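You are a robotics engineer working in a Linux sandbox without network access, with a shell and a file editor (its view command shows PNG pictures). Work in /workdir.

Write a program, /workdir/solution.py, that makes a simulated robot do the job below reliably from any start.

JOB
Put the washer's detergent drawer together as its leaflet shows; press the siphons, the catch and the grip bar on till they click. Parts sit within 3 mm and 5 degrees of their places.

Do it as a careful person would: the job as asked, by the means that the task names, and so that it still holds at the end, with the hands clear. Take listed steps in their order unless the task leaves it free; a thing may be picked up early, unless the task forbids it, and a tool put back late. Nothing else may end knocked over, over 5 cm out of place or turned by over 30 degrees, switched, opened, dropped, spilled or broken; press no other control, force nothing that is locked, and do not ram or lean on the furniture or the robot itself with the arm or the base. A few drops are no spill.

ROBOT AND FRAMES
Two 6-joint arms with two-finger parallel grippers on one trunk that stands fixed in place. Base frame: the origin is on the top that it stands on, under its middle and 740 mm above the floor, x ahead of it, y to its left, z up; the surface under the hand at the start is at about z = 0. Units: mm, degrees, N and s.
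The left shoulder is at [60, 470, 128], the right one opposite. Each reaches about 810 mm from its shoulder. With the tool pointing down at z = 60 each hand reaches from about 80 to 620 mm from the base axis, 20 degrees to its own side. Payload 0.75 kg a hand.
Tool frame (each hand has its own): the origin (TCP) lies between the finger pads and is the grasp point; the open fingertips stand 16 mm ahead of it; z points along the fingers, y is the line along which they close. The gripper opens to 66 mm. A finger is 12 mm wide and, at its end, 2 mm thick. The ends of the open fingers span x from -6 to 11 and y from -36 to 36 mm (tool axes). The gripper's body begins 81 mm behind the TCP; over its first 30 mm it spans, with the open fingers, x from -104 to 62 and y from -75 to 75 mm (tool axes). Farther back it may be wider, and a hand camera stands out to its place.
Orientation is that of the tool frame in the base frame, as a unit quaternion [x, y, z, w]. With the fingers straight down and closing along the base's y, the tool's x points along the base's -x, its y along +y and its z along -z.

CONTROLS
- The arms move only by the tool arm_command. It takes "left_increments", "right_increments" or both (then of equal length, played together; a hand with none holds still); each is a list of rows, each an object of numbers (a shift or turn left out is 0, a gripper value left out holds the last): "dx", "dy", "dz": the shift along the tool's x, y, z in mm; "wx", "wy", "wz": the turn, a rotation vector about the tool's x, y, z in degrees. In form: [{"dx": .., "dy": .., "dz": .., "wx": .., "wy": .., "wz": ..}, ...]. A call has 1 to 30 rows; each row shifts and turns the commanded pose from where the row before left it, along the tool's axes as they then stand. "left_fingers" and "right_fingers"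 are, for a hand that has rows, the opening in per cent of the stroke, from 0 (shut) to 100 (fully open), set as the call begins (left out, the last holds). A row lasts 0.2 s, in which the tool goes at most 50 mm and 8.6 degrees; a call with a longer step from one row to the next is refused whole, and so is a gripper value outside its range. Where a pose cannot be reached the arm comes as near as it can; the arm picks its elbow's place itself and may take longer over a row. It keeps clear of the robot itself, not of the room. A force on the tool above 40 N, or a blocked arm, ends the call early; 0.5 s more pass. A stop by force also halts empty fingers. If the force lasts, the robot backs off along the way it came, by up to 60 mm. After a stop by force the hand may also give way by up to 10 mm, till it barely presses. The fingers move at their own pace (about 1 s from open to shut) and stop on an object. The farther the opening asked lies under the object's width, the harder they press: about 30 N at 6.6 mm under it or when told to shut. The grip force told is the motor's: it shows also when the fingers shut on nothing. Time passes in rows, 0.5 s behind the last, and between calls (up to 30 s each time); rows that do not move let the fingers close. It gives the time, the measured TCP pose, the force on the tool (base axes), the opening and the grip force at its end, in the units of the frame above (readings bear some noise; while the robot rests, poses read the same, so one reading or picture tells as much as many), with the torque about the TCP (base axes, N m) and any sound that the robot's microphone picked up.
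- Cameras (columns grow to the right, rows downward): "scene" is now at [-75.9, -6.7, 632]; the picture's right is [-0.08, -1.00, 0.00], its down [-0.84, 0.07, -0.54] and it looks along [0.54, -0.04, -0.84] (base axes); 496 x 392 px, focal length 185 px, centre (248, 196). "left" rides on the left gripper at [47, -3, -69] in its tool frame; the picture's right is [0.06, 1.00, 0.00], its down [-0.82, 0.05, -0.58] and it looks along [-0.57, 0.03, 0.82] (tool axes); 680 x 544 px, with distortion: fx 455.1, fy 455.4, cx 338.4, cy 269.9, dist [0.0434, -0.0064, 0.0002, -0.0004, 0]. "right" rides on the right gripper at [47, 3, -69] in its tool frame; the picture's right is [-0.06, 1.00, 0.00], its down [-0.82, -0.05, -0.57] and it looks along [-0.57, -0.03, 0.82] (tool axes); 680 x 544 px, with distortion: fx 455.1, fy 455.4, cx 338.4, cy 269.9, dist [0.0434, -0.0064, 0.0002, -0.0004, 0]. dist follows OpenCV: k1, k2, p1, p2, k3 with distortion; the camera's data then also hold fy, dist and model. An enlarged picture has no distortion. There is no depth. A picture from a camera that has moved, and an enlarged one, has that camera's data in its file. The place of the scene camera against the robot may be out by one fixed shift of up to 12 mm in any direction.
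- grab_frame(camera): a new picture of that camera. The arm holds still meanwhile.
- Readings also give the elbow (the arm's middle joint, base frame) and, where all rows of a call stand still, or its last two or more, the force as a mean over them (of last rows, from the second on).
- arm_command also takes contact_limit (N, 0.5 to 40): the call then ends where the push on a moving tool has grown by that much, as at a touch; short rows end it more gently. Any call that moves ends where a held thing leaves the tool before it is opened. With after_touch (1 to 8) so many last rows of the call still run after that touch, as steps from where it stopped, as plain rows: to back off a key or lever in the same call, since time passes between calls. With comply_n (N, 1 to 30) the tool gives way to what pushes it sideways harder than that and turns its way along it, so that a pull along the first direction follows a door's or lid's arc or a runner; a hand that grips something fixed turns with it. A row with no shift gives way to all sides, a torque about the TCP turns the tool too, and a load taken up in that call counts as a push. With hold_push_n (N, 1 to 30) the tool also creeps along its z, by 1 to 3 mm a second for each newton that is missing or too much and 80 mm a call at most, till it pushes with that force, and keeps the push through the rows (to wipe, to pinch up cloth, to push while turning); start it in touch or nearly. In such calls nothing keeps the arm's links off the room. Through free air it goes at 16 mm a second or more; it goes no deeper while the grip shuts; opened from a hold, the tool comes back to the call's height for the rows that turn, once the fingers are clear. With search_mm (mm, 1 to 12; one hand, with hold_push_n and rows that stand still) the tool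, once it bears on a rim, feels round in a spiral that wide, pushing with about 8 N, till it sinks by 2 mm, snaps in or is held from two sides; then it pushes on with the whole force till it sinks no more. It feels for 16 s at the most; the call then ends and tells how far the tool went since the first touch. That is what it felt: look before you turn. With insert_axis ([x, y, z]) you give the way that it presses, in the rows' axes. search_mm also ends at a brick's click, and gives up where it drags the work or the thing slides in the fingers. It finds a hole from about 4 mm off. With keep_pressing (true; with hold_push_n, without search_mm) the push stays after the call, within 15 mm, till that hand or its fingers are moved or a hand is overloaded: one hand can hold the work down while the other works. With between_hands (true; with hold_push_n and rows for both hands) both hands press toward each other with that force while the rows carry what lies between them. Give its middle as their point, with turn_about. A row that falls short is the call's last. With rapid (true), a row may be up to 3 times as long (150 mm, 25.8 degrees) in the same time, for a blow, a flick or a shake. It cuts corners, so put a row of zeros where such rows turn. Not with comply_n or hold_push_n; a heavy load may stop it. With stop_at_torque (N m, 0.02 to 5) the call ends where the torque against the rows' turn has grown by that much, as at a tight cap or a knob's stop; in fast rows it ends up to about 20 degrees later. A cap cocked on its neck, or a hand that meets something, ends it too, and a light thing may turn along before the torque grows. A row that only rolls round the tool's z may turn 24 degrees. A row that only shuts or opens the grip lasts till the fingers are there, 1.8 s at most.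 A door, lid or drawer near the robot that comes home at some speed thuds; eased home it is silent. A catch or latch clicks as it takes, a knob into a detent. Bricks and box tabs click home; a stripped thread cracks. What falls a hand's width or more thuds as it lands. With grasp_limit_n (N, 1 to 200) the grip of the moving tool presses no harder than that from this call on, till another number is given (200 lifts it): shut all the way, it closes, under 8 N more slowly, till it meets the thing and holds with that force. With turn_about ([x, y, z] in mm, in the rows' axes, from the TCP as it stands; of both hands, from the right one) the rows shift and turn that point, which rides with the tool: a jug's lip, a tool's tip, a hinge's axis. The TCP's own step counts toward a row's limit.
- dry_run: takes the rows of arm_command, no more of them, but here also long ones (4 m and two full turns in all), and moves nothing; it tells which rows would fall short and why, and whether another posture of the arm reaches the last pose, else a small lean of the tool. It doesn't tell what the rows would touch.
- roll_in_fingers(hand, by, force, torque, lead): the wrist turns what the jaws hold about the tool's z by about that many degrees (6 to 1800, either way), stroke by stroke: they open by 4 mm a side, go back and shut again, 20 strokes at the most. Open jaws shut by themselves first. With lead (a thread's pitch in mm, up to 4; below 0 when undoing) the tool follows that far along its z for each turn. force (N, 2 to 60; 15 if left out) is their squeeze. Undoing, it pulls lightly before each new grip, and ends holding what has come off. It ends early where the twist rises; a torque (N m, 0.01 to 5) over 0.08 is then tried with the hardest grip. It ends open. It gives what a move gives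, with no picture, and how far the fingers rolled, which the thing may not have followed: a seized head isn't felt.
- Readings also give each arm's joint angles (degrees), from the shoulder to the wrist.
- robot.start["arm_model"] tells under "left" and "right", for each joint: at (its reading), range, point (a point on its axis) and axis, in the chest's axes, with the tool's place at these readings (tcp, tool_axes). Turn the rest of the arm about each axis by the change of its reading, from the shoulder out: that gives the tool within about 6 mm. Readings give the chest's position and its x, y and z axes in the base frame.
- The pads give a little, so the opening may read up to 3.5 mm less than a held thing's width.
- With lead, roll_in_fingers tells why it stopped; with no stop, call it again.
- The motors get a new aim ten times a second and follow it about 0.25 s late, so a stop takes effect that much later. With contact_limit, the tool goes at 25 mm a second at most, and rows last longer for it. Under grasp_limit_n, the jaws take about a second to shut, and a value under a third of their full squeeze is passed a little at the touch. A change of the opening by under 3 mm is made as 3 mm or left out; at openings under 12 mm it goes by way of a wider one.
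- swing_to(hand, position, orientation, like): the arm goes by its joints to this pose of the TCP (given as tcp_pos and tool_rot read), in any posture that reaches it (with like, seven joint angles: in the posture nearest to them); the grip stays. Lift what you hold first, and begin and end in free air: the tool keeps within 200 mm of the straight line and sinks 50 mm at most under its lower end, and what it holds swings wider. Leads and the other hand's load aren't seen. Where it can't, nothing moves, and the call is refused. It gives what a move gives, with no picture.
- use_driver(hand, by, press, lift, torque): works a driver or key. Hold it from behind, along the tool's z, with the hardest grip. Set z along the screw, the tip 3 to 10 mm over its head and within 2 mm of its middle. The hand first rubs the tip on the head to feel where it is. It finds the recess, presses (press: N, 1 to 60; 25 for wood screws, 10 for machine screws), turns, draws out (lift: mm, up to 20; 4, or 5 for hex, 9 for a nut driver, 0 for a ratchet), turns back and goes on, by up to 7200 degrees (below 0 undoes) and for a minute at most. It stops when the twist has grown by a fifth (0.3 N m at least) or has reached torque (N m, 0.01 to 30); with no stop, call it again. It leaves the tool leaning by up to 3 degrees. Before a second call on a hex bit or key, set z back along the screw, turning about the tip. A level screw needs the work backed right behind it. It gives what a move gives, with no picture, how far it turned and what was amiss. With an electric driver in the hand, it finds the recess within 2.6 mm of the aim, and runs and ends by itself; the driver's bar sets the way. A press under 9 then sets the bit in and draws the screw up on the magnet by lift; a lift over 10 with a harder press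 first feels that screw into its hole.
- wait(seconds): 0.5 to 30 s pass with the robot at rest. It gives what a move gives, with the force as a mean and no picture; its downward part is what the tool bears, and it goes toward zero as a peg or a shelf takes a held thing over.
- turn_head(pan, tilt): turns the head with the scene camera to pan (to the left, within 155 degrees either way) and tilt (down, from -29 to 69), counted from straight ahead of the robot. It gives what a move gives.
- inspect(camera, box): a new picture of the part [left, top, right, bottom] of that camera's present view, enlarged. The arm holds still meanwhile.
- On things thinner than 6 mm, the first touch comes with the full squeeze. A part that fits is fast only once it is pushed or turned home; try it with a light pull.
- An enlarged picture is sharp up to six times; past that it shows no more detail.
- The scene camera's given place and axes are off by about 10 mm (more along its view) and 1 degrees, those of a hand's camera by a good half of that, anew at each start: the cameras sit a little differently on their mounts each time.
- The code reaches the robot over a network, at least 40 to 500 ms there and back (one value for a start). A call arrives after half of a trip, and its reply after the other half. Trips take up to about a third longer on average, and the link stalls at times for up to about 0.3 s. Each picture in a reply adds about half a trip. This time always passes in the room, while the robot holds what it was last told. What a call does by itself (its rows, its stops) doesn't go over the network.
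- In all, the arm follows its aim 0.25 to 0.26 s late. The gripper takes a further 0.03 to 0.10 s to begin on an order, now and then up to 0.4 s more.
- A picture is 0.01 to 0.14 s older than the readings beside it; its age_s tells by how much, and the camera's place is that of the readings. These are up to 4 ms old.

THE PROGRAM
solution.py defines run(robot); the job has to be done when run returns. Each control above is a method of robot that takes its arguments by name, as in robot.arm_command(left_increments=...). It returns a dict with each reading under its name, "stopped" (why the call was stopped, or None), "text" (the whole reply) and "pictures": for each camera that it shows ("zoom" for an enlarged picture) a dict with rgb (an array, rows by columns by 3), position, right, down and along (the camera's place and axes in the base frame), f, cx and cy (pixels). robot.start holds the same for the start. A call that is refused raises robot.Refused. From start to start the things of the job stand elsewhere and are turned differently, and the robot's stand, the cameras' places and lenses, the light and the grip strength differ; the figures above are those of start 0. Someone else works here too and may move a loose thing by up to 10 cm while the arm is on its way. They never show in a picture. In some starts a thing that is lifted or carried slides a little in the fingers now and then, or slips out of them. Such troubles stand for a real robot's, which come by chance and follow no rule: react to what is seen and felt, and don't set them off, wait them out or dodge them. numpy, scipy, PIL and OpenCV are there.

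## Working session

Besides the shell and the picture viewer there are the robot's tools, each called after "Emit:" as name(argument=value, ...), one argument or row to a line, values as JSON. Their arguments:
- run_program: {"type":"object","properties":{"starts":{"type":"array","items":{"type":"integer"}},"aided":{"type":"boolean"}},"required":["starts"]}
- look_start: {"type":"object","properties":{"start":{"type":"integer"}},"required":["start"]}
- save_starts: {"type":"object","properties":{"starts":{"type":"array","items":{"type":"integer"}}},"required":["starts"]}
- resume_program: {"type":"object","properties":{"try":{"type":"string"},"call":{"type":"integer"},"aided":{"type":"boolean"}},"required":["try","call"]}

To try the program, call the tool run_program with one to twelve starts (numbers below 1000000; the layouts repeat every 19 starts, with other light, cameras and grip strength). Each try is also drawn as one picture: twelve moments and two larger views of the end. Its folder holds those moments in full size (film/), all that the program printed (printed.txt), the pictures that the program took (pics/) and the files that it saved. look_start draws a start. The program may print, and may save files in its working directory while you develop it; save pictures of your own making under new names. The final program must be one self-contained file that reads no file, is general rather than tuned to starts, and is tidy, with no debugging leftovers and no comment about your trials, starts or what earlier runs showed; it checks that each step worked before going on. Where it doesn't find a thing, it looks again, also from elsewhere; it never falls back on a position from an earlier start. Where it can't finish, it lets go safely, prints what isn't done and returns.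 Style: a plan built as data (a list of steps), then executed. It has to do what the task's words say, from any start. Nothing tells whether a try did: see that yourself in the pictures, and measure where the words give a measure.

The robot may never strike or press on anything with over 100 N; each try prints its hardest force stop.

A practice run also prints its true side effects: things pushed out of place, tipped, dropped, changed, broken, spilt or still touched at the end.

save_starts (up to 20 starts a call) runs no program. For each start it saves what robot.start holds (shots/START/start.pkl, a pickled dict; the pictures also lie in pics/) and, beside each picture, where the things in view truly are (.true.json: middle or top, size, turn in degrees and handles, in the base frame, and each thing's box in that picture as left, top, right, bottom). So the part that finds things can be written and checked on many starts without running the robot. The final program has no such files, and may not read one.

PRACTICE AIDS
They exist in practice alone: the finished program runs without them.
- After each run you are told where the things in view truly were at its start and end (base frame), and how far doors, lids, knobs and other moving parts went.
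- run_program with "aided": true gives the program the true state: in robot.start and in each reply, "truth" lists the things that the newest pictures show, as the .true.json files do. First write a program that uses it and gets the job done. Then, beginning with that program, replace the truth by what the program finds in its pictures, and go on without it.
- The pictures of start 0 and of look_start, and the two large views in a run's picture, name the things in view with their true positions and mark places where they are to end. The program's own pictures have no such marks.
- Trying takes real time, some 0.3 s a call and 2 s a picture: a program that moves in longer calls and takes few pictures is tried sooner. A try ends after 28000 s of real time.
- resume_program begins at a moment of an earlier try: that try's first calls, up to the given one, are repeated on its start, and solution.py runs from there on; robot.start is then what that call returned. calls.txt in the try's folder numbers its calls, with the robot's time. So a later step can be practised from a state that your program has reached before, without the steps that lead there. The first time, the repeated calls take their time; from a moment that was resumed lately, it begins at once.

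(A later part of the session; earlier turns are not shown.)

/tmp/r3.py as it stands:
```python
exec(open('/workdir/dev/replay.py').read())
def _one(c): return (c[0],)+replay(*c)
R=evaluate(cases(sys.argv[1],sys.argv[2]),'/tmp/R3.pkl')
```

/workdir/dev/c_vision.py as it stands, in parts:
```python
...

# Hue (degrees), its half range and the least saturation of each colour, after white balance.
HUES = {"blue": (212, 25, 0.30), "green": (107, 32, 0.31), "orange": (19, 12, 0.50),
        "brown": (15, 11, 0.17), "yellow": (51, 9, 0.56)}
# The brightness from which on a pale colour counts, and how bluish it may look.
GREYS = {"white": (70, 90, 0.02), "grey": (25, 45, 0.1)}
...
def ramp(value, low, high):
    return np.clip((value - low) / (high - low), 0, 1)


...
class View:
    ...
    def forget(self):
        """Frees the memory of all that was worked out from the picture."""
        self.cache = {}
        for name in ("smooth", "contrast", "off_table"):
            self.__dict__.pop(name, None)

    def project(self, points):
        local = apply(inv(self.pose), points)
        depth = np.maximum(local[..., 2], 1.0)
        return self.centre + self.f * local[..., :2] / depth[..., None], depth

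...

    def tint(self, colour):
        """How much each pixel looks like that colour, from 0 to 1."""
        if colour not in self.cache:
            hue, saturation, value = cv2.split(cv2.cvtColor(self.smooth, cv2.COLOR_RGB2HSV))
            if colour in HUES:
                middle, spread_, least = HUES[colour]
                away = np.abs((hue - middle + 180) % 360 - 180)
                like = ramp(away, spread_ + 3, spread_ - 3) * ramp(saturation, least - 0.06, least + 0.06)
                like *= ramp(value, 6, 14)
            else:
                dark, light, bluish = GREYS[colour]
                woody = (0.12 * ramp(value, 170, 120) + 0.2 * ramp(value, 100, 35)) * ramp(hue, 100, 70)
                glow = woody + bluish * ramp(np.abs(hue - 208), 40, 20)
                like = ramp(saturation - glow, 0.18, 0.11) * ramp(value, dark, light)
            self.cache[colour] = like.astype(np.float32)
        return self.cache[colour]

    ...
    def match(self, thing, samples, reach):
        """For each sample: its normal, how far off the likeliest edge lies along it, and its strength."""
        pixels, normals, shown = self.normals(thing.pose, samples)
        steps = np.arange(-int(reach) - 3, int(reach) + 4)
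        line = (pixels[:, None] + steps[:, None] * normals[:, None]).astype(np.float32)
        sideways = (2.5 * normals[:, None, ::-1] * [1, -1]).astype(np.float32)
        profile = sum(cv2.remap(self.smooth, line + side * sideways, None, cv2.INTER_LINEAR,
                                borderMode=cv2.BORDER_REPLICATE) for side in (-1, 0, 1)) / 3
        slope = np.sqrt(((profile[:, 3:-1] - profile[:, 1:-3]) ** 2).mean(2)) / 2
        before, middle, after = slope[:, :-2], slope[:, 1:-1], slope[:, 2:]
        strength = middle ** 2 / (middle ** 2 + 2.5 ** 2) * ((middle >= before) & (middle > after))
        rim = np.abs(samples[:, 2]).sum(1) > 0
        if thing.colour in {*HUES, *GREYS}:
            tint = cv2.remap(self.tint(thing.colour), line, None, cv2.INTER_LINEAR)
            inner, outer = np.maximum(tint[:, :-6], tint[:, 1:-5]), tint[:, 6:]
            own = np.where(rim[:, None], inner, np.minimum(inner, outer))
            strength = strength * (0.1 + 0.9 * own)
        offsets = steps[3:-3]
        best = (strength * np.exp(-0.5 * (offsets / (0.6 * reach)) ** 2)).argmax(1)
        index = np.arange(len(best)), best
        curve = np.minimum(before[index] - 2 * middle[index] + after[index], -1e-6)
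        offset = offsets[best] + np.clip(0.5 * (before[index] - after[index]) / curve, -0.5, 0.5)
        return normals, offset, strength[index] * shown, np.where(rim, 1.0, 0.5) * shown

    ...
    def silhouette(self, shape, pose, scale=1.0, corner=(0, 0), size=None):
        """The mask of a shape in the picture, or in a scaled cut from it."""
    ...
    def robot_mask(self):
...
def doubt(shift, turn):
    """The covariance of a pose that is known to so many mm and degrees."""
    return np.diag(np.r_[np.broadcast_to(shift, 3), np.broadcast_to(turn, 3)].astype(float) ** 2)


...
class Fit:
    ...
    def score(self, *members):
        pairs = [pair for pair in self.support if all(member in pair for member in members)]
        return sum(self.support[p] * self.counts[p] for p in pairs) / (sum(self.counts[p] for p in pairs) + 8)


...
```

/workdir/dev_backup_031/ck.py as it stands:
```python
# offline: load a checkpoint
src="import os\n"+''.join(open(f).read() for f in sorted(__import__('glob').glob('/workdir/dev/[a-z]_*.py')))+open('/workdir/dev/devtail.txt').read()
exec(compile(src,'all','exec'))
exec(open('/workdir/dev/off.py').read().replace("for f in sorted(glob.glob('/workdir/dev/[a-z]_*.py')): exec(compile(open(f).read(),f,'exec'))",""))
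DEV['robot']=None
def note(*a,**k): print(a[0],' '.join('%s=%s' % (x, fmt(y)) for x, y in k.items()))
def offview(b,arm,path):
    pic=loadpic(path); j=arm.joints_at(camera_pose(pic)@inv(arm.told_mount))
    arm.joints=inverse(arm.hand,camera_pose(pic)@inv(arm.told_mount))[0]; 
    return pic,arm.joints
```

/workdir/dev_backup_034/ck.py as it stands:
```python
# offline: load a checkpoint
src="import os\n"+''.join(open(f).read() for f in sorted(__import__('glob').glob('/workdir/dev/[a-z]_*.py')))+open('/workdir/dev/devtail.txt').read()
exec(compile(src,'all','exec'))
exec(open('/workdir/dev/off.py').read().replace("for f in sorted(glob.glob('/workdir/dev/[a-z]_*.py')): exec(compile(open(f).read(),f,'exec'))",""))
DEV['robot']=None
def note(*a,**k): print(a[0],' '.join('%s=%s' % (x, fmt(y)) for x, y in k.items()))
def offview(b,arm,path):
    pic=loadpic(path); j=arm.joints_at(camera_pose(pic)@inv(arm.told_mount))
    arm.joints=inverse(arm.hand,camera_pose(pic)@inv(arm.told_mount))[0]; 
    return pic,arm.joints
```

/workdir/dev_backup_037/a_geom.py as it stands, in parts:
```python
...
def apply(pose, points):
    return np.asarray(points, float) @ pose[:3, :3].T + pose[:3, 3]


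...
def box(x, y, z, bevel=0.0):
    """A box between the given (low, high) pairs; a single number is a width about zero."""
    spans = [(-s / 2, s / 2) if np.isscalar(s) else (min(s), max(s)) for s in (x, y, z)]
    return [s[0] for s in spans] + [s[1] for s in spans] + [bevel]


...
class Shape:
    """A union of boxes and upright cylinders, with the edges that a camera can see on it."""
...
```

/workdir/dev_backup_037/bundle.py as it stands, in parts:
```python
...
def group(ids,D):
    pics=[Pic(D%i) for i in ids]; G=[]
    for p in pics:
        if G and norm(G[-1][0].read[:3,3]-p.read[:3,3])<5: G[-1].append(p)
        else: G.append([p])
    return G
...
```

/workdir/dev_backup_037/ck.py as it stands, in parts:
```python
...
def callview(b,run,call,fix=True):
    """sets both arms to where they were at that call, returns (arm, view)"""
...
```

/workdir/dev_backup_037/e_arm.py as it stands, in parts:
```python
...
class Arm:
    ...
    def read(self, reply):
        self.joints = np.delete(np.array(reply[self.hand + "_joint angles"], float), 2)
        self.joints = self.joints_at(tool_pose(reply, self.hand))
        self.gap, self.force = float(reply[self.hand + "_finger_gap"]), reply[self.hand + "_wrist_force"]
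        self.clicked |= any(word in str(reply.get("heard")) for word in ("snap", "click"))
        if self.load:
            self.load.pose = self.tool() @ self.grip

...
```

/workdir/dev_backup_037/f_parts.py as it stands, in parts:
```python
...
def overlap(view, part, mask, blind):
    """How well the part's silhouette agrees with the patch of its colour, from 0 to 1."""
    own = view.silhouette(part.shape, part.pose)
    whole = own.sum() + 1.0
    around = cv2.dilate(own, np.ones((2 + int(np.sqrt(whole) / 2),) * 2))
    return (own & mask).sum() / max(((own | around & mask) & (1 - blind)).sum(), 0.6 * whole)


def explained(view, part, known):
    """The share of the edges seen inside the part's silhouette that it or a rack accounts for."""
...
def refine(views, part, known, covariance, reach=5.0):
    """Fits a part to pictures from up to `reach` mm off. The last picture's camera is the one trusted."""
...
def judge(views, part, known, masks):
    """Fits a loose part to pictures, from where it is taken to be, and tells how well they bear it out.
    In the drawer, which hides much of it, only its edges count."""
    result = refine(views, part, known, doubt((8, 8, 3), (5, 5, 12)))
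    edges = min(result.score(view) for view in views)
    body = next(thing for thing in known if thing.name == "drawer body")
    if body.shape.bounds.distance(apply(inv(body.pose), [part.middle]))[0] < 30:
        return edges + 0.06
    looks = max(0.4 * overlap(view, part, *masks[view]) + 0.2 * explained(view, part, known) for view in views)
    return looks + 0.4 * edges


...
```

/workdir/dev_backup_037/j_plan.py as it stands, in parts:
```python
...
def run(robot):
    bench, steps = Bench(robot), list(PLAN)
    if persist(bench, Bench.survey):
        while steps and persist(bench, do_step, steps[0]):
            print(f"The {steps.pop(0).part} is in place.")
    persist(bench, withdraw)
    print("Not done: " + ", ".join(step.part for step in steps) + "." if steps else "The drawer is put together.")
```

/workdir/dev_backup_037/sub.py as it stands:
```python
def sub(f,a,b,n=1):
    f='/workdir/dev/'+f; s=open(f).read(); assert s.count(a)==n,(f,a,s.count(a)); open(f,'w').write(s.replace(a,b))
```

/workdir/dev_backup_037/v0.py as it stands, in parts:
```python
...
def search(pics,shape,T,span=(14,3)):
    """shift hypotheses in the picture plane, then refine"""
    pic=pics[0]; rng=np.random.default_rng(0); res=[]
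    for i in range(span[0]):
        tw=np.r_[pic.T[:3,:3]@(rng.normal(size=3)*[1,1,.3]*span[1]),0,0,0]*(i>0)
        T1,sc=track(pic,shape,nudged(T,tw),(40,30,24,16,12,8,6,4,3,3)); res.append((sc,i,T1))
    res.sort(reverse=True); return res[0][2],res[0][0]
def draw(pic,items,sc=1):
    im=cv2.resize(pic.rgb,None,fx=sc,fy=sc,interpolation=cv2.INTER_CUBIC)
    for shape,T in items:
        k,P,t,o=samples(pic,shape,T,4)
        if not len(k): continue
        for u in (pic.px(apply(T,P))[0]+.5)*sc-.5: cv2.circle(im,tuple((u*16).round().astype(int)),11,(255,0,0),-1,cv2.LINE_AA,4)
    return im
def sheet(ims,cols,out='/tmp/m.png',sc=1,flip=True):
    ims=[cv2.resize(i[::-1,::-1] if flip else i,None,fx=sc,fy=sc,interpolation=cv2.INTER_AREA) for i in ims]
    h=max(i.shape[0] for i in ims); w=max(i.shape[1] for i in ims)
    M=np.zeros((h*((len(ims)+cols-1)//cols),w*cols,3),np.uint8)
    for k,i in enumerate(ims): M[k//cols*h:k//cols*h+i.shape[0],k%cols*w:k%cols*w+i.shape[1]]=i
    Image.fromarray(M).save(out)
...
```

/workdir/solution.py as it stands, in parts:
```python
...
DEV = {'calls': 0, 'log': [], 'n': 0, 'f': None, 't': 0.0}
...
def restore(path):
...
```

View /tmp/m.png

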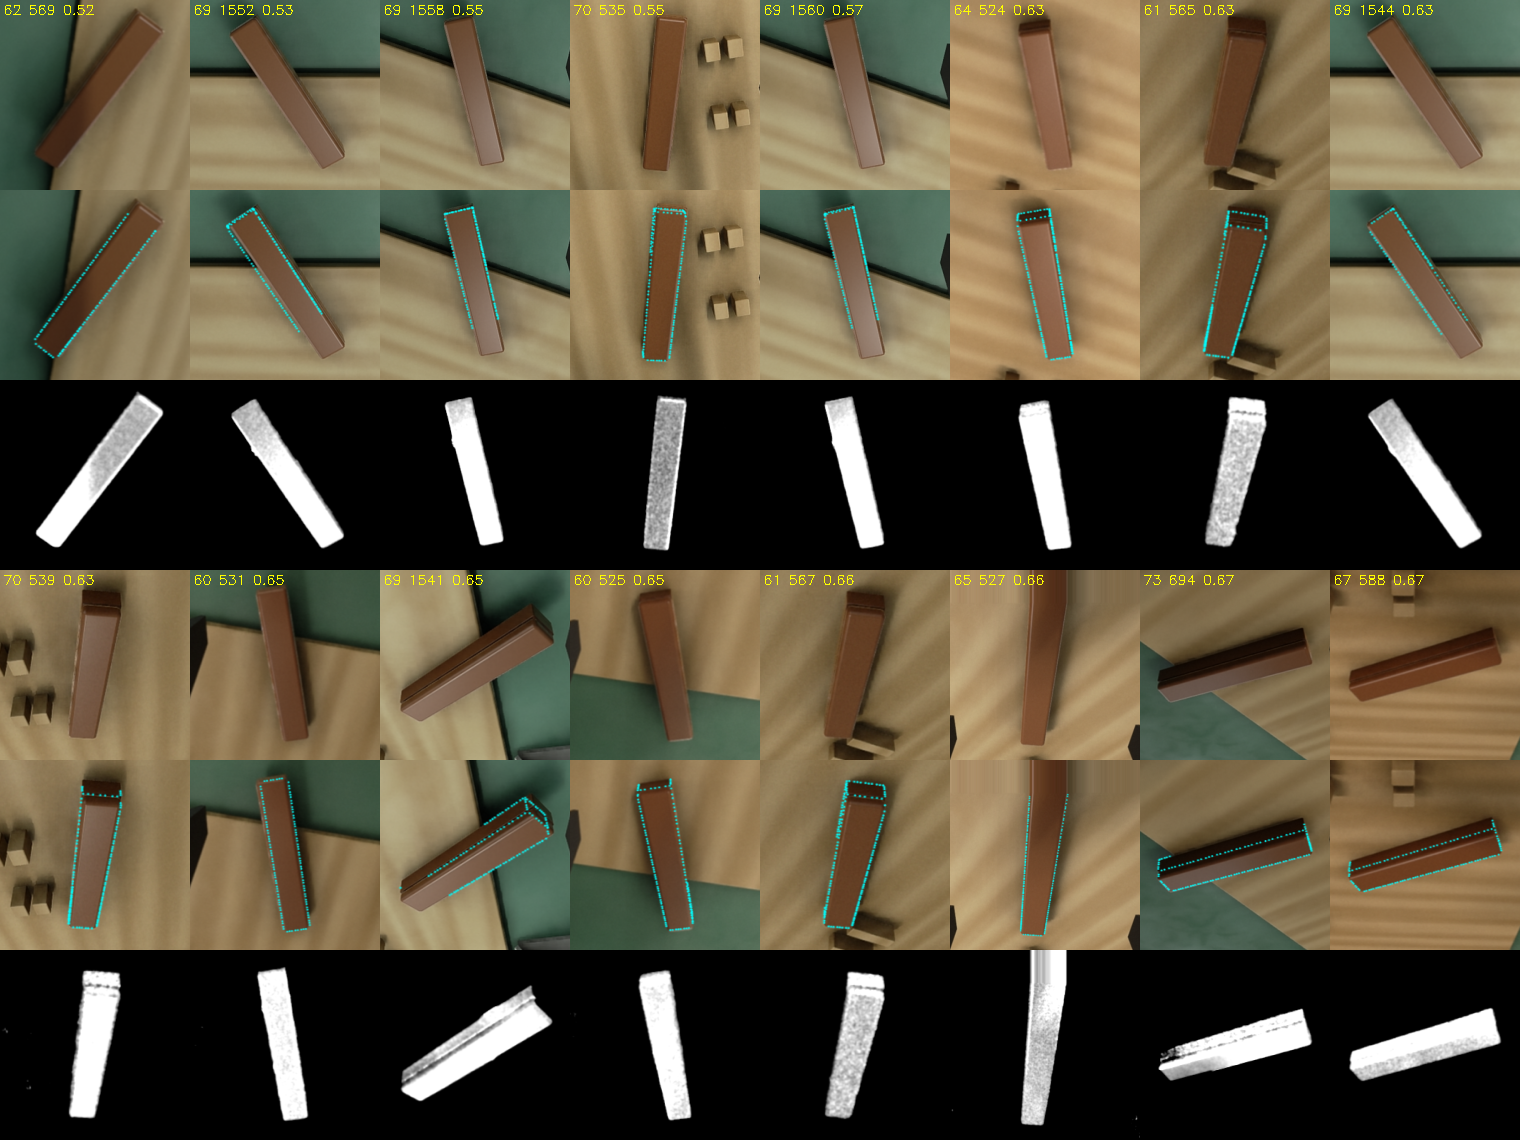

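```bash
cd /workdir; cat > /tmp/hue.py <<'E'
exec(open('/workdir/dev/ck.py').read())
import re
def note(*a,**k): pass
def one(run):
    s=int(run.split('start')[-1])
    if not os.path.exists(run+'/ck_survey.pkl'): return []
    b=restore(run+'/ck_survey.pkl'); c1=DEV['calls']
    L=open(run+'/dev.txt').read().split('\n')
    m=[int(re.match(r'\[(\d+)',l).group(1)) for l in L if re.search(r'v\d+_(scan|fix)',l)]
    m=sorted({c for c in m if c<=c1}); out=[]
    calls=[int(l.split()[0]) for l in open(run+'/calls.txt') if 'inspect' in l]
    for c in calls:
        if c>c1 or c<calls[1]: continue
        arm,v=callview(b,run.split('/')[-1],c)
        hsv=cv2.cvtColor(v.smooth, cv2.COLOR_RGB2HSV)
        allm=v.robot_mask().copy()
        sil={t.name:v.silhouette(t.shape,t.pose) for t in b.things if t is not b.board}
        for k in sil.values(): allm|=k
        for p in b.parts.values():
            if p.pose is None: continue
            o=v.robot_mask().copy()
            for n,k in sil.items():
                if n!=p.name: o|=k
            mk=cv2.erode(sil[p.name]&(1-o),np.ones((5,5)))>0
            if mk.sum()>150: out.append((s,arm.hand,c,p.name,np.percentile(hsv[mk],[10,50,90],axis=0),(v.tint(p.colour)[mk]>.5).mean()))
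        mk=cv2.erode(v.silhouette(b.board.shape,b.board.pose)&(1-allm)&(1-v.silhouette(Shape([box(170,(-150,175),(9,11))]),np.eye(4))),np.ones((9,9)))>0
        out.append((s,arm.hand,c,'board',np.percentile(hsv[mk],[1,50,90],axis=0),(v.tint('brown')[mk]>.5).mean()))
        v.forget()
    return out
import multiprocessing as mp
with mp.Pool(2) as p: R=sum(p.map(one,sorted(glob.glob('/workdir/runs/03[567]_start*')),1),[])
pickle.dump(R,open('/tmp/hue.pkl','wb'))
E
timeout 570 python3 /tmp/hue.py; cat > /tmp/hue2.py <<'E'
import pickle,numpy as np
np.set_printoptions(precision=2,suppress=True,linewidth=200)
R=pickle.load(open('/tmp/hue.pkl','rb'))
for n in sorted({r[3] for r in R}):
    rs=[r for r in R if r[3]==n]; a=np.array([r[4] for r in rs]); f=np.array([r[5] for r in rs])
    print('%-16s n=%d'%(n,len(rs)),'hue med',np.percentile(a[:,1,0],[0,2,50,98,100]),'sat med',np.percentile(a[:,1,1],[0,2,50,98,100]),'frac',np.percentile(f,[0,2,10,50,98,100]))
for s in sorted({r[0] for r in R}):
    o=''
    for h in ('left','right'):
        a=np.array([r[4] for r in R if r[0]==s and r[1]==h and r[3]=='grip bar']); b=np.array([r[4] for r in R if r[0]==s and r[1]==h and r[3]=='board'])
        o+=' | %s bar %s board %s'%(h,np.median(a[:,:,0],0) if len(a) else '-',np.median(b[:,:,0],0))
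    print(s,o)
E
python3 /tmp/hue2.py
```

```text
bleach cup       n=269 hue med [ 91.66 105.56 124.71 130.79 132.59] sat med [0.39 0.42 0.54 0.62 0.65] frac [0.54 0.95 0.99 1.   1.   1.  ]
bleach siphon    n=166 hue med [108.92 117.67 129.87 133.73 135.33] sat med [0.38 0.39 0.45 0.53 0.56] frac [0.66 0.75 0.87 0.99 1.   1.  ]
board            n=577 hue med [35.06 35.55 36.53 39.84 40.59] sat med [0.31 0.33 0.35 0.38 0.39] frac [0.   0.   0.   0.   0.01 0.02]
front panel      n=238 hue med [ 28.38  30.22  38.1  219.43 225.57] sat med [0.01 0.01 0.05 0.14 0.17] frac [0.67 0.8  0.89 0.98 1.   1.  ]
grip bar         n=168 hue med [19.77 21.01 23.62 25.22 25.35] sat med [0.44 0.46 0.63 0.74 0.78] frac [0.68 0.76 0.86 0.95 1.   1.  ]
liquid flap      n=114 hue med [42.02 42.21 45.84 48.03 48.74] sat med [0.6  0.63 0.76 0.89 0.9 ] frac [0.38 0.51 0.67 0.95 1.   1.  ]
long divider     n=414 hue med [ 30.67  33.74  40.15 218.27 223.09] sat med [0.03 0.04 0.07 0.24 0.26] frac [0.9  0.93 0.96 1.   1.   1.  ]
release catch    n=191 hue med [21.27 21.63 26.03 30.16 55.92] sat med [0.05 0.51 0.71 0.87 0.9 ] frac [0.06 0.54 0.93 1.   1.   1.  ]
short divider    n=150 hue med [ 31.16  34.82  40.52 217.48 220.19] sat med [0.03 0.03 0.26 0.38 0.39] frac [0.26 0.28 0.35 0.76 1.   1.  ]
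softener cup     n=243 hue med [207.14 210.63 212.38 214.84 215.87] sat med [0.23 0.45 0.58 0.73 0.76] frac [0.41 0.87 0.95 1.   1.   1.  ]
softener siphon  n=179 hue med [207.78 209.27 212.14 213.66 214.21] sat med [0.48 0.49 0.56 0.63 0.65] frac [0.78 0.85 0.93 1.   1.   1.  ]
45  | left bar [21.93 23.63 25.49] board [33.72 35.9  37.94] | right bar [20.17 22.83 25.77] board [34.43 36.42 39.15]
46  | left bar [23.45 24.7  25.95] board [35.08 37.42 40.62] | right bar [22.87 24.51 27.81] board [34.96 37.38 41.03]
47  | left bar [23.69 24.62 25.99] board [34.78 38.52 41.99] | right bar [22.47 23.86 25.77] board [34.7  38.24 42.  ]
48  | left bar [23.57 24.48 28.71] board [33.9  36.38 39.55] | right bar [21.8  23.28 26.89] board [34.21 37.31 40.16]
49  | left bar [23.19 24.79 25.84] board [34.   36.51 39.08] | right bar [23.69 25.22 29.26] board [34.74 36.9  40.11]
50  | left bar [23.05 24.52 25.51] board [33.87 36.43 39.79] | right bar - board [33.86 36.8  40.92]
51  | left bar [22.68 23.2  24.5 ] board [35.04 36.68 37.77] | right bar [21.15 22.67 25.68] board [34.68 36.16 37.45]
52  | left bar [23.16 24.37 25.67] board [34.   36.91 40.49] | right bar [22.31 22.96 24.69] board [34.14 36.94 40.75]
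53  | left bar [21.48 22.78 24.31] board [33.5  36.05 37.35] | right bar [19.9  21.36 24.57] board [33.91 35.86 37.13]
54  | left bar [22.88 23.88 25.92] board [34.79 36.68 38.2 ] | right bar - board [34.28 36.31 37.99]
55  | left bar [23.79 24.72 26.11] board [33.37 36.79 40.34] | right bar [20.59 22.65 25.7 ] board [33.58 36.96 41.77]
56  | left bar [22.57 23.46 24.3 ] board [34.17 35.9  37.07] | right bar [20.47 23.09 24.7 ] board [34.68 36.47 38.11]
57  | left bar [21.68 23.87 24.97] board [33.45 36.28 40.08] | right bar - board [33.69 37.04 40.12]
58  | left bar [21.48 22.37 23.47] board [33.57 35.83 36.85] | right bar [20.4  21.82 24.39] board [33.55 36.05 37.6 ]
59  | left bar - board [33.68 36.78 38.57] | right bar - board [34.48 36.58 38.41]
60  | left bar [22.77 23.33 24.63] board [34.5  36.63 37.53] | right bar [21.97 23.74 27.02] board [33.89 36.43 37.76]
61  | left bar [22.96 24.07 25.06] board [34.46 36.43 37.63] | right bar [22.06 23.94 25.4 ] board [34.76 36.71 38.  ]
62  | left bar [22.74 24.08 25.83] board [34.72 36.36 37.72] | right bar [22.23 24.77 27.6 ] board [33.98 36.47 38.6 ]
63  | left bar [22.32 23.   23.63] board [33.7  35.77 37.32] | right bar [19.94 21.41 24.53] board [35.15 36.78 38.89]
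64  | left bar [23.87 24.92 25.71] board [34.14 36.32 39.7 ] | right bar [20.82 23.63 26.43] board [34.15 36.3  40.68]
65  | left bar [22.89 24.45 25.59] board [34.69 37.55 40.86] | right bar [21.96 23.3  24.54] board [34.42 37.54 41.43]
66  | left bar [22.51 23.98 25.05] board [33.97 35.96 37.53] | right bar [21.18 22.82 25.24] board [33.86 36.23 38.07]
67  | left bar [22.3  23.66 24.76] board [33.46 35.6  36.94] | right bar [21.26 23.3  24.99] board [35.02 36.66 38.72]
68  | left bar [21.53 23.15 24.36] board [33.21 35.79 37.4 ] | right bar [22.79 23.84 26.43] board [34.02 36.65 38.68]
69  | left bar [23.95 24.77 25.78] board [35.41 38.77 41.54] | right bar - board [35.01 39.39 42.05]
70  | left bar [22.72 24.62 25.95] board [34.61 36.67 38.8 ] | right bar [21.64 22.65 26.73] board [34.58 36.64 39.26]
71  | left bar - board [33.45 37.07 38.81] | right bar - board [35.09 36.77 38.19]
72  | left bar [22.68 23.6  24.81] board [34.56 36.6  37.61] | right bar [19.84 21.91 24.87] board [34.2  36.22 37.53]
73  | left bar [22.62 23.54 24.69] board [35.17 36.75 38.04] | right bar - board [34.37 36.34 37.64]
74  | left bar - board [35.2  38.58 41.27] | right bar - board [35.5  39.12 41.64]
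75  | left bar [22.28 23.03 24.17] board [34.63 36.37 37.42] | right bar [21.08 23.3  25.07] board [34.6  36.37 37.82]
76  | left bar [22.29 24.16 25.02] board [33.38 35.78 39.04] | right bar - board [33.56 36.16 40.69]
77  | left bar - board [34.18 36.78 40.12] | right bar - board [33.79 37.12 41.13]
78  | left bar [20.91 21.83 22.96] board [34.65 36.52 38.09] | right bar [21.92 22.82 24.36] board [34.03 36.34 37.64]
79  | left bar [21.67 22.72 24.18] board [33.46 36.39 37.94] | right bar [20.27 22.08 23.87] board [34.47 36.59 37.77]
80  | left bar [23.8  24.74 25.81] board [34.53 37.35 41.08] | right bar [22.59 24.26 26.28] board [34.62 38.39 42.02]
```

```bash
cd /workdir; cat dev/sm.py; cat > dev/stats.py <<'E'
import re,glob,sys,collections,numpy as np
np.set_printoptions(precision=2,suppress=True,linewidth=200)
S=collections.defaultdict(lambda:collections.defaultdict(list))
for f in sorted(sum((glob.glob(f'/workdir/runs/{p}_start*/dev.txt') for p in sys.argv[1:]),[])):
    part=None; n=0; s=int(f.split('start')[1].split('/')[0])
    for l in open(f):
        if ' STEP ' in l: part=l.split('STEP')[1].strip(); n=0
        if 'DROP' in l: part=None
        if not part: continue
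        m=re.search(r'v\d+_(locate|pregrasp|track|check|fix) score=([\d.]+)',l)
        if m: S[m.group(1)][part].append((float(m.group(2)),s)); n+=m.group(1)=='locate'
        if ' plan ' in l: S['looks'][part].append((-n,s)); n=0
for k,d in S.items():
    print(k)
    for p,v in d.items():
        v.sort(); a=np.array(v)
        print('  %-16s n=%3d'%(p,len(v)),np.percentile(a[:,0],[5,25,50,75]),'lowest',' '.join('%.2f(%d)'%x for x in v[:6]))
E
python3 dev/stats.py 035 036 037
```

```text
# compact summary of runs: python3 dev/sm.py 034
import sys,glob,re
for d in sorted(glob.glob('/workdir/runs/%s*'%sys.argv[1])):
    try: L=open(d+'/dev.txt').read().split('\n')
    except Exception: continue
    print('==',d.split('/')[-1],L[-2][:14])
    cur=None;out=[]
    def flush():
        if cur: print('  %-16s'%cur,' '.join(out))
    cur='survey'
    for l in L:
        m=re.match(r'\[(\d+) (\d+)s\] (.*)',l)
        if not m:
            if l.strip(): out.append('\n     !'+l[:150])
            continue
        t=m.group(3)
        g=lambda k:re.search(k+r'=(\S+)',t).group(1)
        if t.startswith('STEP'): flush();cur=t[5:];out=['@'+m.group(1)]
        elif '_locate' in t: out.append('L'+g('score')[1:])
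        elif '_scan' in t: out.append('s')
        elif '_fix' in t:
            if float(g('score'))<0.56: out.append('f'+g('score')[1:])
        elif t.startswith('plan'): out.append('P(%s%s,%s)'%(g('hand')[0],'' if g('final')=='True' else '*','/'.join('%.0f'%float(x) for x in re.search(r'leans=\((.*?)\)',t).group(1).split())))
        elif '_pregrasp' in t: out.append('p'+g('score')[1:])
        elif t.startswith('gripped'): out.append('G%.1f'%(float(g('gap'))-float(g('width'))))
        elif t.startswith('  at'):
            v=[float(x) for x in re.search(r'miss=\[(.*?)\]',t).group(1).split()]
            h=(-v[2],-v[5]); out.append('%.0f'%h[0] if abs(h[0]-h[1])<2.5 else '%.0f~%.0f'%h)
            if float(g('force'))>15: out[-1]+='(%.0fN)'%float(g('force'))
        elif t.startswith('widetrack'): out.append('w')
        elif t.startswith('retry'): out.append('RETRY')
        elif t.startswith('SOUND'): out.append('<'+t[13:].strip()+'>')
        elif t.startswith('push'): out.append('+'+g('n'))
        elif '_check score' in t:
            v=[float(x) for x in re.search(r'off=\[(.*?)\]',t).group(1).split()]
            out.append('C%s[%.1f %.1f]'%(g('score')[1:],max(map(abs,v[:3])),max(map(abs,v[3:]))))
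        elif t.startswith(('SETBACK','FAILED','STOPPED')) or '_body' in t or 'Traceback' in t: out.append('\n     !@%s %s\n      '%(m.group(1),t[:130]))
    flush()
fix
  long divider     n=646 [0.68 0.75 0.78 0.85] lowest 0.00(77) 0.00(78) 0.00(78) 0.51(78) 0.59(77) 0.60(77)
  liquid flap      n= 93 [0.82 0.87 0.89 0.9 ] lowest 0.74(71) 0.79(45) 0.79(52) 0.80(45) 0.81(45) 0.82(64)
  short divider    n=187 [0.74 0.79 0.83 0.87] lowest 0.64(76) 0.71(76) 0.71(76) 0.72(60) 0.72(76) 0.73(52)
  softener cup     n=124 [0.62 0.76 0.81 0.86] lowest 0.00(50) 0.00(58) 0.00(69) 0.50(52) 0.57(56) 0.62(61)
  bleach cup       n=105 [0.7  0.78 0.82 0.86] lowest 0.60(62) 0.66(48) 0.66(76) 0.68(71) 0.69(67) 0.70(76)
  softener siphon  n=109 [0.67 0.76 0.83 0.87] lowest 0.00(62) 0.57(64) 0.58(64) 0.59(64) 0.65(71) 0.67(48)
  bleach siphon    n=252 [0.71 0.77 0.83 0.87] lowest 0.59(60) 0.62(53) 0.65(57) 0.66(65) 0.66(73) 0.67(46)
  release catch    n=475 [0.71 0.77 0.84 0.88] lowest 0.40(51) 0.51(70) 0.62(51) 0.62(67) 0.62(69) 0.62(70)
  front panel      n=122 [0.69 0.79 0.84 0.88] lowest 0.00(53) 0.00(56) 0.64(70) 0.66(53) 0.66(62) 0.67(73)
  grip bar         n=750 [0.71 0.76 0.82 0.88] lowest 0.55(69) 0.56(69) 0.64(71) 0.64(73) 0.66(69) 0.66(69)
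locate
  long divider     n=242 [0.12 0.45 0.66 0.77] lowest 0.08(79) 0.08(79) 0.08(79) 0.08(79) 0.08(79) 0.08(79)
  liquid flap      n= 64 [0.65 0.68 0.73 0.75] lowest 0.63(45) 0.63(64) 0.64(67) 0.65(45) 0.65(65) 0.66(51)
  short divider    n=100 [0.33 0.62 0.8  0.82] lowest 0.08(76) 0.15(76) 0.26(76) 0.30(76) 0.30(76) 0.33(76)
  softener cup     n= 86 [0.57 0.82 0.86 0.88] lowest 0.43(69) 0.47(69) 0.51(69) 0.55(69) 0.56(69) 0.58(52)
  bleach cup       n= 71 [0.78 0.84 0.86 0.88] lowest 0.47(54) 0.70(69) 0.71(73) 0.76(54) 0.80(69) 0.81(50)
  softener siphon  n= 74 [0.66 0.76 0.79 0.83] lowest 0.56(58) 0.58(67) 0.66(50) 0.66(55) 0.66(59) 0.67(55)
  bleach siphon    n= 76 [0.63 0.73 0.79 0.81] lowest 0.38(50) 0.55(67) 0.61(46) 0.62(73) 0.63(54) 0.64(73)
  release catch    n=136 [0.12 0.56 0.8  0.83] lowest 0.07(69) 0.08(69) 0.09(69) 0.10(69) 0.10(69) 0.11(69)
  front panel      n= 86 [0.55 0.72 0.78 0.83] lowest 0.23(73) 0.36(70) 0.36(73) 0.44(70) 0.55(73) 0.56(61)
  grip bar         n=141 [0.13 0.49 0.66 0.73] lowest 0.07(69) 0.08(69) 0.08(69) 0.08(69) 0.08(73) 0.10(69)
looks
  long divider     n= 39 [-3.1 -2.  -2.  -2. ] lowest -5.00(75) -4.00(67) -3.00(73) -2.00(45) -2.00(46) -2.00(47)
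  liquid flap      n= 29 [-3. -2. -2. -2.] lowest -3.00(45) -3.00(55) -3.00(62) -3.00(64) -3.00(65) -3.00(67)
  short divider    n= 30 [-2. -2. -2. -2.] lowest -2.00(45) -2.00(46) -2.00(47) -2.00(48) -2.00(49) -2.00(50)
  softener cup     n= 37 [-2. -2. -2. -2.] lowest -14.00(69) -2.00(45) -2.00(46) -2.00(47) -2.00(48) -2.00(49)
  bleach cup       n= 34 [-2. -2. -2. -2.] lowest -3.00(54) -2.00(45) -2.00(46) -2.00(47) -2.00(48) -2.00(49)
  softener siphon  n= 35 [-3. -2. -2. -2.] lowest -3.00(51) -3.00(55) -3.00(58) -3.00(67) -2.00(45) -2.00(45)
  bleach siphon    n= 36 [-3. -2. -2. -2.] lowest -3.00(46) -3.00(50) -3.00(67) -3.00(73) -2.00(45) -2.00(46)
  release catch    n= 39 [-2. -2. -2. -2.] lowest -4.00(59) -2.00(45) -2.00(45) -2.00(47) -2.00(48) -2.00(48)
  front panel      n= 34 [-2. -2. -2. -2.] lowest -3.00(61) -2.00(45) -2.00(47) -2.00(48) -2.00(49) -2.00(50)
  grip bar         n= 34 [-3.35 -3.   -2.   -2.  ] lowest -8.00(69) -4.00(62) -3.00(48) -3.00(51) -3.00(51) -3.00(53)
pregrasp
  long divider     n= 39 [0.79 0.81 0.84 0.87] lowest 0.38(75) 0.77(52) 0.79(54) 0.79(64) 0.79(66) 0.79(75)
  liquid flap      n= 29 [0.64 0.75 0.79 0.87] lowest 0.58(64) 0.61(52) 0.68(47) 0.70(46) 0.71(50) 0.72(48)
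  short divider    n= 30 [0.68 0.72 0.78 0.84] lowest 0.65(54) 0.67(60) 0.69(73) 0.71(49) 0.71(50) 0.71(61)
  softener cup     n= 37 [0.71 0.81 0.84 0.89] lowest 0.18(52) 0.64(52) 0.73(71) 0.74(48) 0.75(47) 0.76(56)
  bleach cup       n= 34 [0.42 0.53 0.79 0.85] lowest 0.40(76) 0.41(69) 0.43(50) 0.45(66) 0.46(61) 0.49(51)
  softener siphon  n= 35 [0.7  0.76 0.83 0.85] lowest 0.66(47) 0.68(66) 0.71(73) 0.72(48) 0.73(62) 0.73(73)
  bleach siphon    n= 36 [0.65 0.77 0.82 0.84] lowest 0.61(73) 0.62(48) 0.66(67) 0.72(60) 0.73(73) 0.74(57)
  release catch    n= 39 [0.54 0.73 0.77 0.82] lowest 0.46(51) 0.51(70) 0.54(63) 0.62(69) 0.64(50) 0.67(63)
  front panel      n= 34 [0.71 0.77 0.84 0.88] lowest 0.65(61) 0.68(71) 0.73(60) 0.73(67) 0.76(48) 0.76(51)
  grip bar         n= 34 [0.55 0.74 0.81 0.85] lowest 0.03(53) 0.39(67) 0.63(69) 0.69(49) 0.69(50) 0.69(62)
track
  long divider     n=458 [0.67 0.74 0.78 0.81] lowest 0.61(52) 0.61(52) 0.62(52) 0.62(52) 0.64(52) 0.64(52)
  liquid flap      n=424 [0.57 0.64 0.74 0.81] lowest 0.52(52) 0.52(52) 0.52(53) 0.52(53) 0.53(52) 0.53(52)
  short divider    n=410 [0.68 0.78 0.82 0.85] lowest 0.55(73) 0.55(73) 0.56(52) 0.56(52) 0.60(52) 0.60(52)
  softener cup     n=562 [0.68 0.74 0.8  0.84] lowest 0.51(58) 0.51(58) 0.62(48) 0.62(48) 0.62(66) 0.62(66)
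  bleach cup       n=590 [0.5  0.62 0.7  0.75] lowest 0.35(76) 0.35(76) 0.43(76) 0.43(76) 0.46(54) 0.46(54)
  softener siphon  n=207 [0.65 0.81 0.85 0.87] lowest 0.55(53) 0.55(53) 0.57(53) 0.57(53) 0.58(53) 0.58(53)
  bleach siphon    n=189 [0.62 0.71 0.74 0.78] lowest 0.54(66) 0.54(66) 0.56(71) 0.56(71) 0.60(71) 0.60(71)
  release catch    n=203 [0.44 0.52 0.58 0.69] lowest 0.40(50) 0.40(50) 0.40(59) 0.40(59) 0.40(59) 0.40(59)
  front panel      n=451 [0.66 0.71 0.78 0.83] lowest 0.60(51) 0.60(51) 0.61(49) 0.61(49) 0.61(49) 0.61(49)
  grip bar         n=314 [0.5  0.62 0.71 0.76] lowest 0.45(51) 0.45(51) 0.46(51) 0.46(51) 0.47(51) 0.47(51)
check
  long divider     n= 29 [0.78 0.81 0.83 0.85] lowest 0.76(48) 0.78(60) 0.79(64) 0.79(71) 0.79(73) 0.80(67)
  liquid flap      n= 29 [0.62 0.72 0.79 0.85] lowest 0.61(52) 0.62(54) 0.62(62) 0.69(48) 0.69(64) 0.70(45)
  short divider    n= 28 [0.73 0.79 0.84 0.87] lowest 0.72(56) 0.73(64) 0.74(55) 0.74(58) 0.74(60) 0.76(57)
  softener cup     n= 27 [0.69 0.76 0.81 0.84] lowest 0.61(71) 0.68(70) 0.71(64) 0.73(49) 0.73(50) 0.73(68)
  bleach cup       n= 26 [0.67 0.7  0.75 0.77] lowest 0.64(45) 0.66(61) 0.68(50) 0.69(48) 0.69(51) 0.69(71)
  softener siphon  n= 27 [0.69 0.73 0.77 0.83] lowest 0.58(53) 0.69(61) 0.70(47) 0.70(51) 0.72(46) 0.72(66)
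  bleach siphon    n= 25 [0.7  0.75 0.79 0.85] lowest 0.61(71) 0.70(45) 0.70(67) 0.72(55) 0.72(65) 0.75(53)
  release catch    n= 24 [0.61 0.67 0.7  0.74] lowest 0.48(56) 0.61(73) 0.62(65) 0.63(50) 0.65(60) 0.66(68)
  front panel      n= 25 [0.69 0.72 0.83 0.88] lowest 0.69(48) 0.69(50) 0.69(56) 0.70(47) 0.71(54) 0.72(53)
  grip bar         n= 25 [0.62 0.7  0.8  0.83] lowest 0.61(48) 0.62(54) 0.64(56) 0.67(47) 0.67(49) 0.69(50)
```

```bash
cd /workdir; cat > /tmp/pg.py <<'E'
exec(open('/workdir/dev/ck.py').read())
import re
def note(*a,**k): pass
ims=[]
for run,ck,name in [('037_start76','softener_cup','bleach cup'),('037_start69','softener_cup','bleach cup'),('035_start50','softener_cup','bleach cup'),('036_start66','softener_cup','bleach cup'),('035_start51','bleach_siphon','release catch'),('036_start63','bleach_siphon','release catch')]:
    d='/workdir/runs/'+run
    b=restore(f'{d}/ck_{ck}.pkl'); c1=DEV['calls']; p=b.parts[name]
    L=open(d+'/dev.txt').read().split('\n')
    m=[(int(re.match(r'\[(\d+)',l).group(1)),l) for l in L if '_locate ' in l or '_pregrasp ' in l]
    m=[x for x in m if x[0]>c1]; k=[i for i,x in enumerate(m) if 'pregrasp' in x[1]][0]
    vs=[callview(b,run,c)[1] for c,_ in m[:k+1]]
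    p.pose=search(vs[:-1],p,b.things,True)[1]; v=vs[-1]
    r=refine(vs,p,b.things,doubt(2.5,2),3); print(run,r.score(v),m[k][1][:100])
    px=v.project(apply(p.pose,p.shape.corners))[0]; mid=(px.min(0)+px.max(0))/2; h=int(np.ptp(px,axis=0).max()/2+25)
    cut=lambda im:cv2.resize(cv2.getRectSubPix(im,(2*h,2*h),tuple(map(float,mid))),(250,250),interpolation=cv2.INTER_AREA)
    hsv=cv2.cvtColor(v.smooth, cv2.COLOR_RGB2HSV)
    g=lambda a:np.dstack([np.clip(a*255,0,255).astype(np.uint8)]*3)
    mk=(v.silhouette(p.shape,p.pose)>0)&(v.tint(p.colour)<.5)&(v.robot_mask()==0)
    print(np.percentile(hsv[mk],[10,30,50,70,90],axis=0).T,mk.sum())
    ims.append(np.concatenate([cut(v.rgb),cut(draw(v,[p],1,b.things)),cut(g(v.tint(p.colour))),cut(g(hsv[...,1]))],0))
sheet(ims,6,flip=False)
E
timeout 570 python3 /tmp/pg.py
```

```text
037_start76 0.3452845186807613 [423 1039s] v277_pregrasp score=0.40 all=0.66 colour=0.65 n=389 moved=[-0.85 0.02 0.99 0.06 0.10 0.0
[[ 71.88 117.76 120.58 122.77 129.14]
 [  0.11   0.17   0.21   0.26   0.36]
 [ 81.51  95.57 121.63 140.79 177.31]] 11388
037_start69 0.40537653184904815 [331 814s] v163_pregrasp score=0.41 all=0.71 colour=0.61 n=377 moved=[-0.05 1.00 -1.40 -0.00 -0.13 0
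[[111.76 124.92 126.42 128.23 132.36]
 [  0.12   0.18   0.21   0.25   0.29]
 [ 97.48 114.36 143.27 169.14 197.97]] 14965
035_start50 0.4264030633609777 [240 592s] v119_pregrasp score=0.43 all=0.67 colour=0.62 n=361 moved=[0.29 0.31 0.26 0.03 0.02 -0.03
[[102.58 111.64 114.04 118.67 129.23]
 [  0.12   0.19   0.23   0.26   0.3 ]
 [ 78.98  92.29 114.43 136.9  170.94]] 12781
036_start66 0.44301305050036205 [261 603s] v131_pregrasp score=0.45 all=0.69 colour=0.60 n=382 moved=[1.85 0.90 1.20 0.05 0.04 0.09]
[[118.24 130.49 133.5  135.62 141.33]
 [  0.13   0.19   0.23   0.26   0.31]
 [ 61.64  87.22 103.72 129.04 160.35]] 14994
035_start51 0.844263898073996 [427 938s] v205_pregrasp score=0.85 all=0.86 colour=0.95 n=131 moved=[-0.11 1.83 -0.85 0.15 -0.11 -0
[[ 27.38  31.22  35.63  41.7   69.64]
 [  0.26   0.34   0.41   0.47   0.54]
 [ 47.05  67.58 108.72 127.88 151.83]] 470
036_start63 0.6631314360192386 [398 943s] v183_pregrasp score=0.67 all=0.74 colour=0.92 n=119 moved=[-0.33 1.37 -0.70 0.64 0.52 0.1
[[31.69 33.77 37.36 44.66 62.65]
 [ 0.27  0.39  0.47  0.54  0.6 ]
 [47.86 61.53 68.15 74.65 86.3 ]] 347
```

View /tmp/m.png

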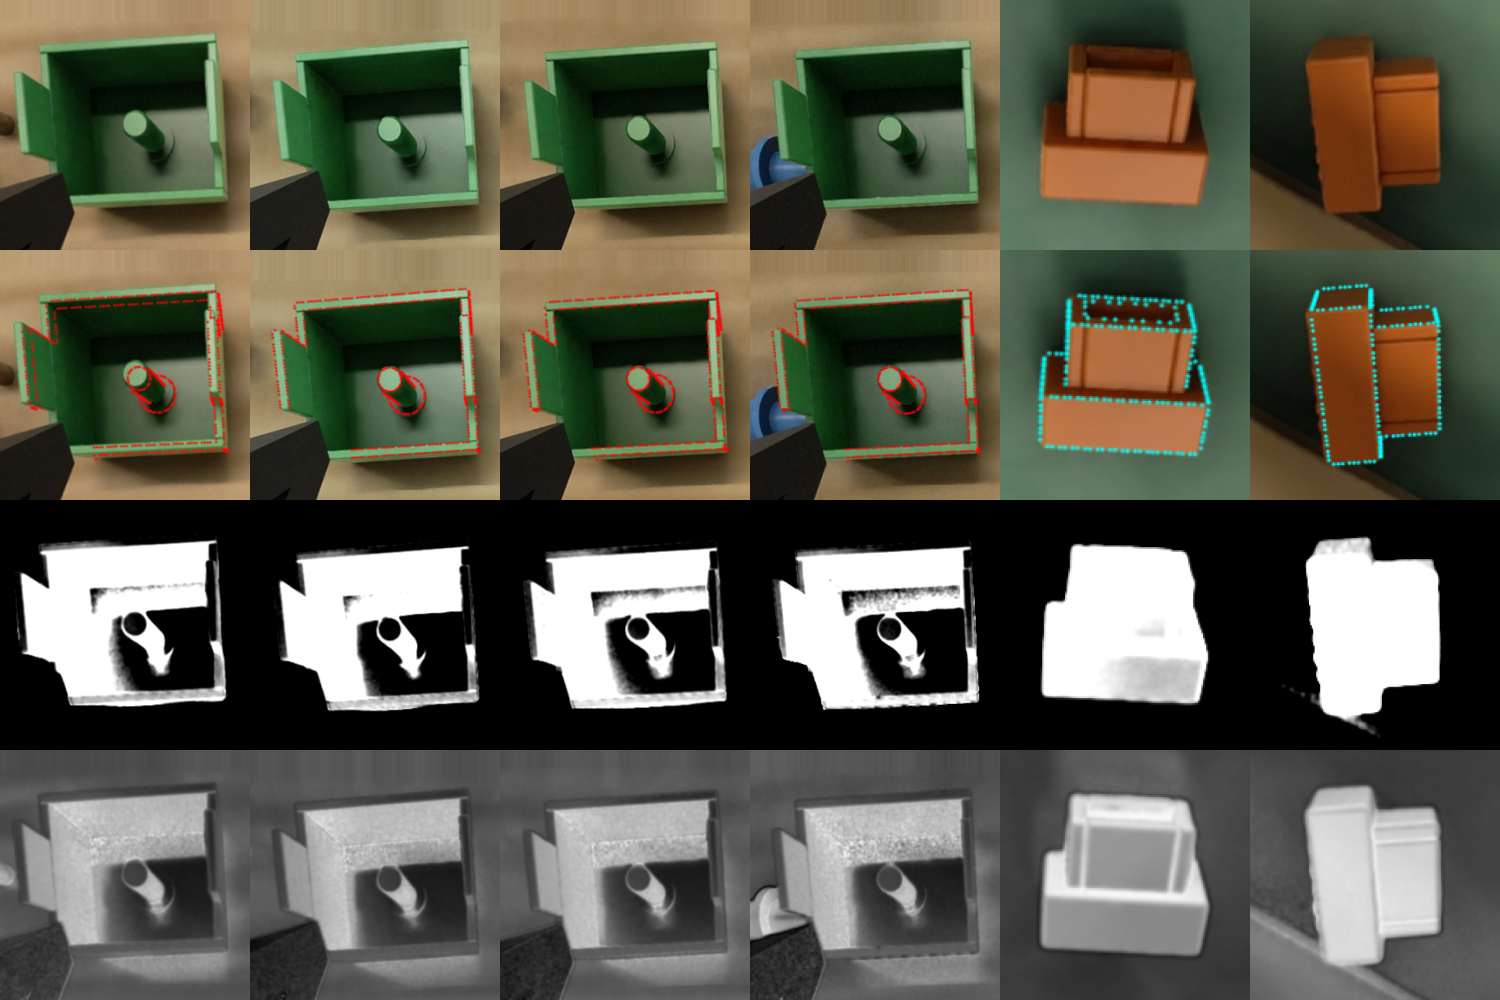

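```bash
cd /workdir; (timeout 280 python3 /tmp/r3.py 'bleach*' '036_*'); cat > /tmp/e.py <<'E'
exec(open('/workdir/dev/sub.py').read())
sub('c_vision.py','''# Hue (degrees), its half range and the least saturation of each colour, after white balance.
HUES = {"blue": (212, 25, 0.30), "green": (107, 32, 0.31), "orange": (19, 12, 0.50),
        "brown": (15, 11, 0.17), "yellow": (51, 9, 0.56)}
''','''# Each colour's hue (degrees), its half range, and its least saturation out of and in glare, after white balance.
HUES = {"blue": (212, 25, 0.30, 0.30), "green": (107, 32, 0.31, 0.17), "orange": (19.5, 12.5, 0.50, 0.40),
        "brown": (16.5, 12.5, 0.17, 0.17), "yellow": (50, 10, 0.56, 0.54)}
''')
sub('c_vision.py','''    def tint(self, colour):
        """How much each pixel looks like that colour, from 0 to 1."""
        if colour not in self.cache:
''','''    def tint(self, colour, glare=False):
        """How much each pixel looks like that colour, from 0 to 1."""
        if (colour, glare) not in self.cache:
''')
sub('c_vision.py','''                middle, spread_, least = HUES[colour]
                away = np.abs((hue - middle + 180) % 360 - 180)
                like = ramp(away, spread_ + 3, spread_ - 3) * ramp(saturation, least - 0.06, least + 0.06)
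''','''                middle, half, *leasts = HUES[colour]
                away = np.abs((hue - middle + 180) % 360 - 180)
                like = ramp(away - half, 3, -3) * ramp(saturation - leasts[glare], -0.06, 0.06)
''')
sub('c_vision.py','''            self.cache[colour] = like.astype(np.float32)
        return self.cache[colour]''','''            self.cache[colour, glare] = like.astype(np.float32)
        return self.cache[colour, glare]''')
sub('c_vision.py','self.tint(thing.colour), line','self.tint(thing.colour, glare=True), line')
sub('f_parts.py','''    looks = max(0.4 * overlap(view, part, *masks[view]) + 0.2 * explained(view, part, known) for view in views)
    return looks + 0.4 * edges
''','''    patches = np.array([overlap(view, part, *masks[view]) for view in views])
    details = np.array([explained(view, part, known) for view in views]) if len(part.ups) > 1 else patches
    return (0.4 * patches + 0.2 * details).max() + 0.4 * edges
''')
E
python3 /tmp/e.py;  (timeout 280 python3 /tmp/r3.py 'bleach*' '036_*')
```

```text
bleach cup       held n=31 mean [-0.4  -0.33] rms [0.82 0.63] max [1.54 1.1 ] | check mean [ 0.72  0.34 -0.08  0.06  0.09  0.02] rms [0.82 0.59 0.1  0.09 0.15 0.12] bad 0
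bleach siphon    held n=10 mean [0.02 0.3 ] rms [0.26 0.5 ] max [0.56 0.94] | check mean [ 0.05 -0.01 -0.06 -0.06 -0.08  0.  ] rms [0.07 0.06 0.07 0.16 0.16 0.  ] bad 0
bleach cup       held n=32 mean [0.22 0.82] rms [1.96 3.36] max [ 6.73 11.29] | check mean [ 0.74  0.34 -0.1   0.06  0.1   0.01] rms [0.85 0.6  0.11 0.09 0.14 0.13] bad 0
bleach siphon    held n=10 mean [0.13 0.27] rms [0.23 0.47] max [0.44 0.86] | check mean [ 0.05 -0.01 -0.06 -0.07 -0.08  0.  ] rms [0.07 0.07 0.08 0.17 0.15 0.  ] bad 0
```

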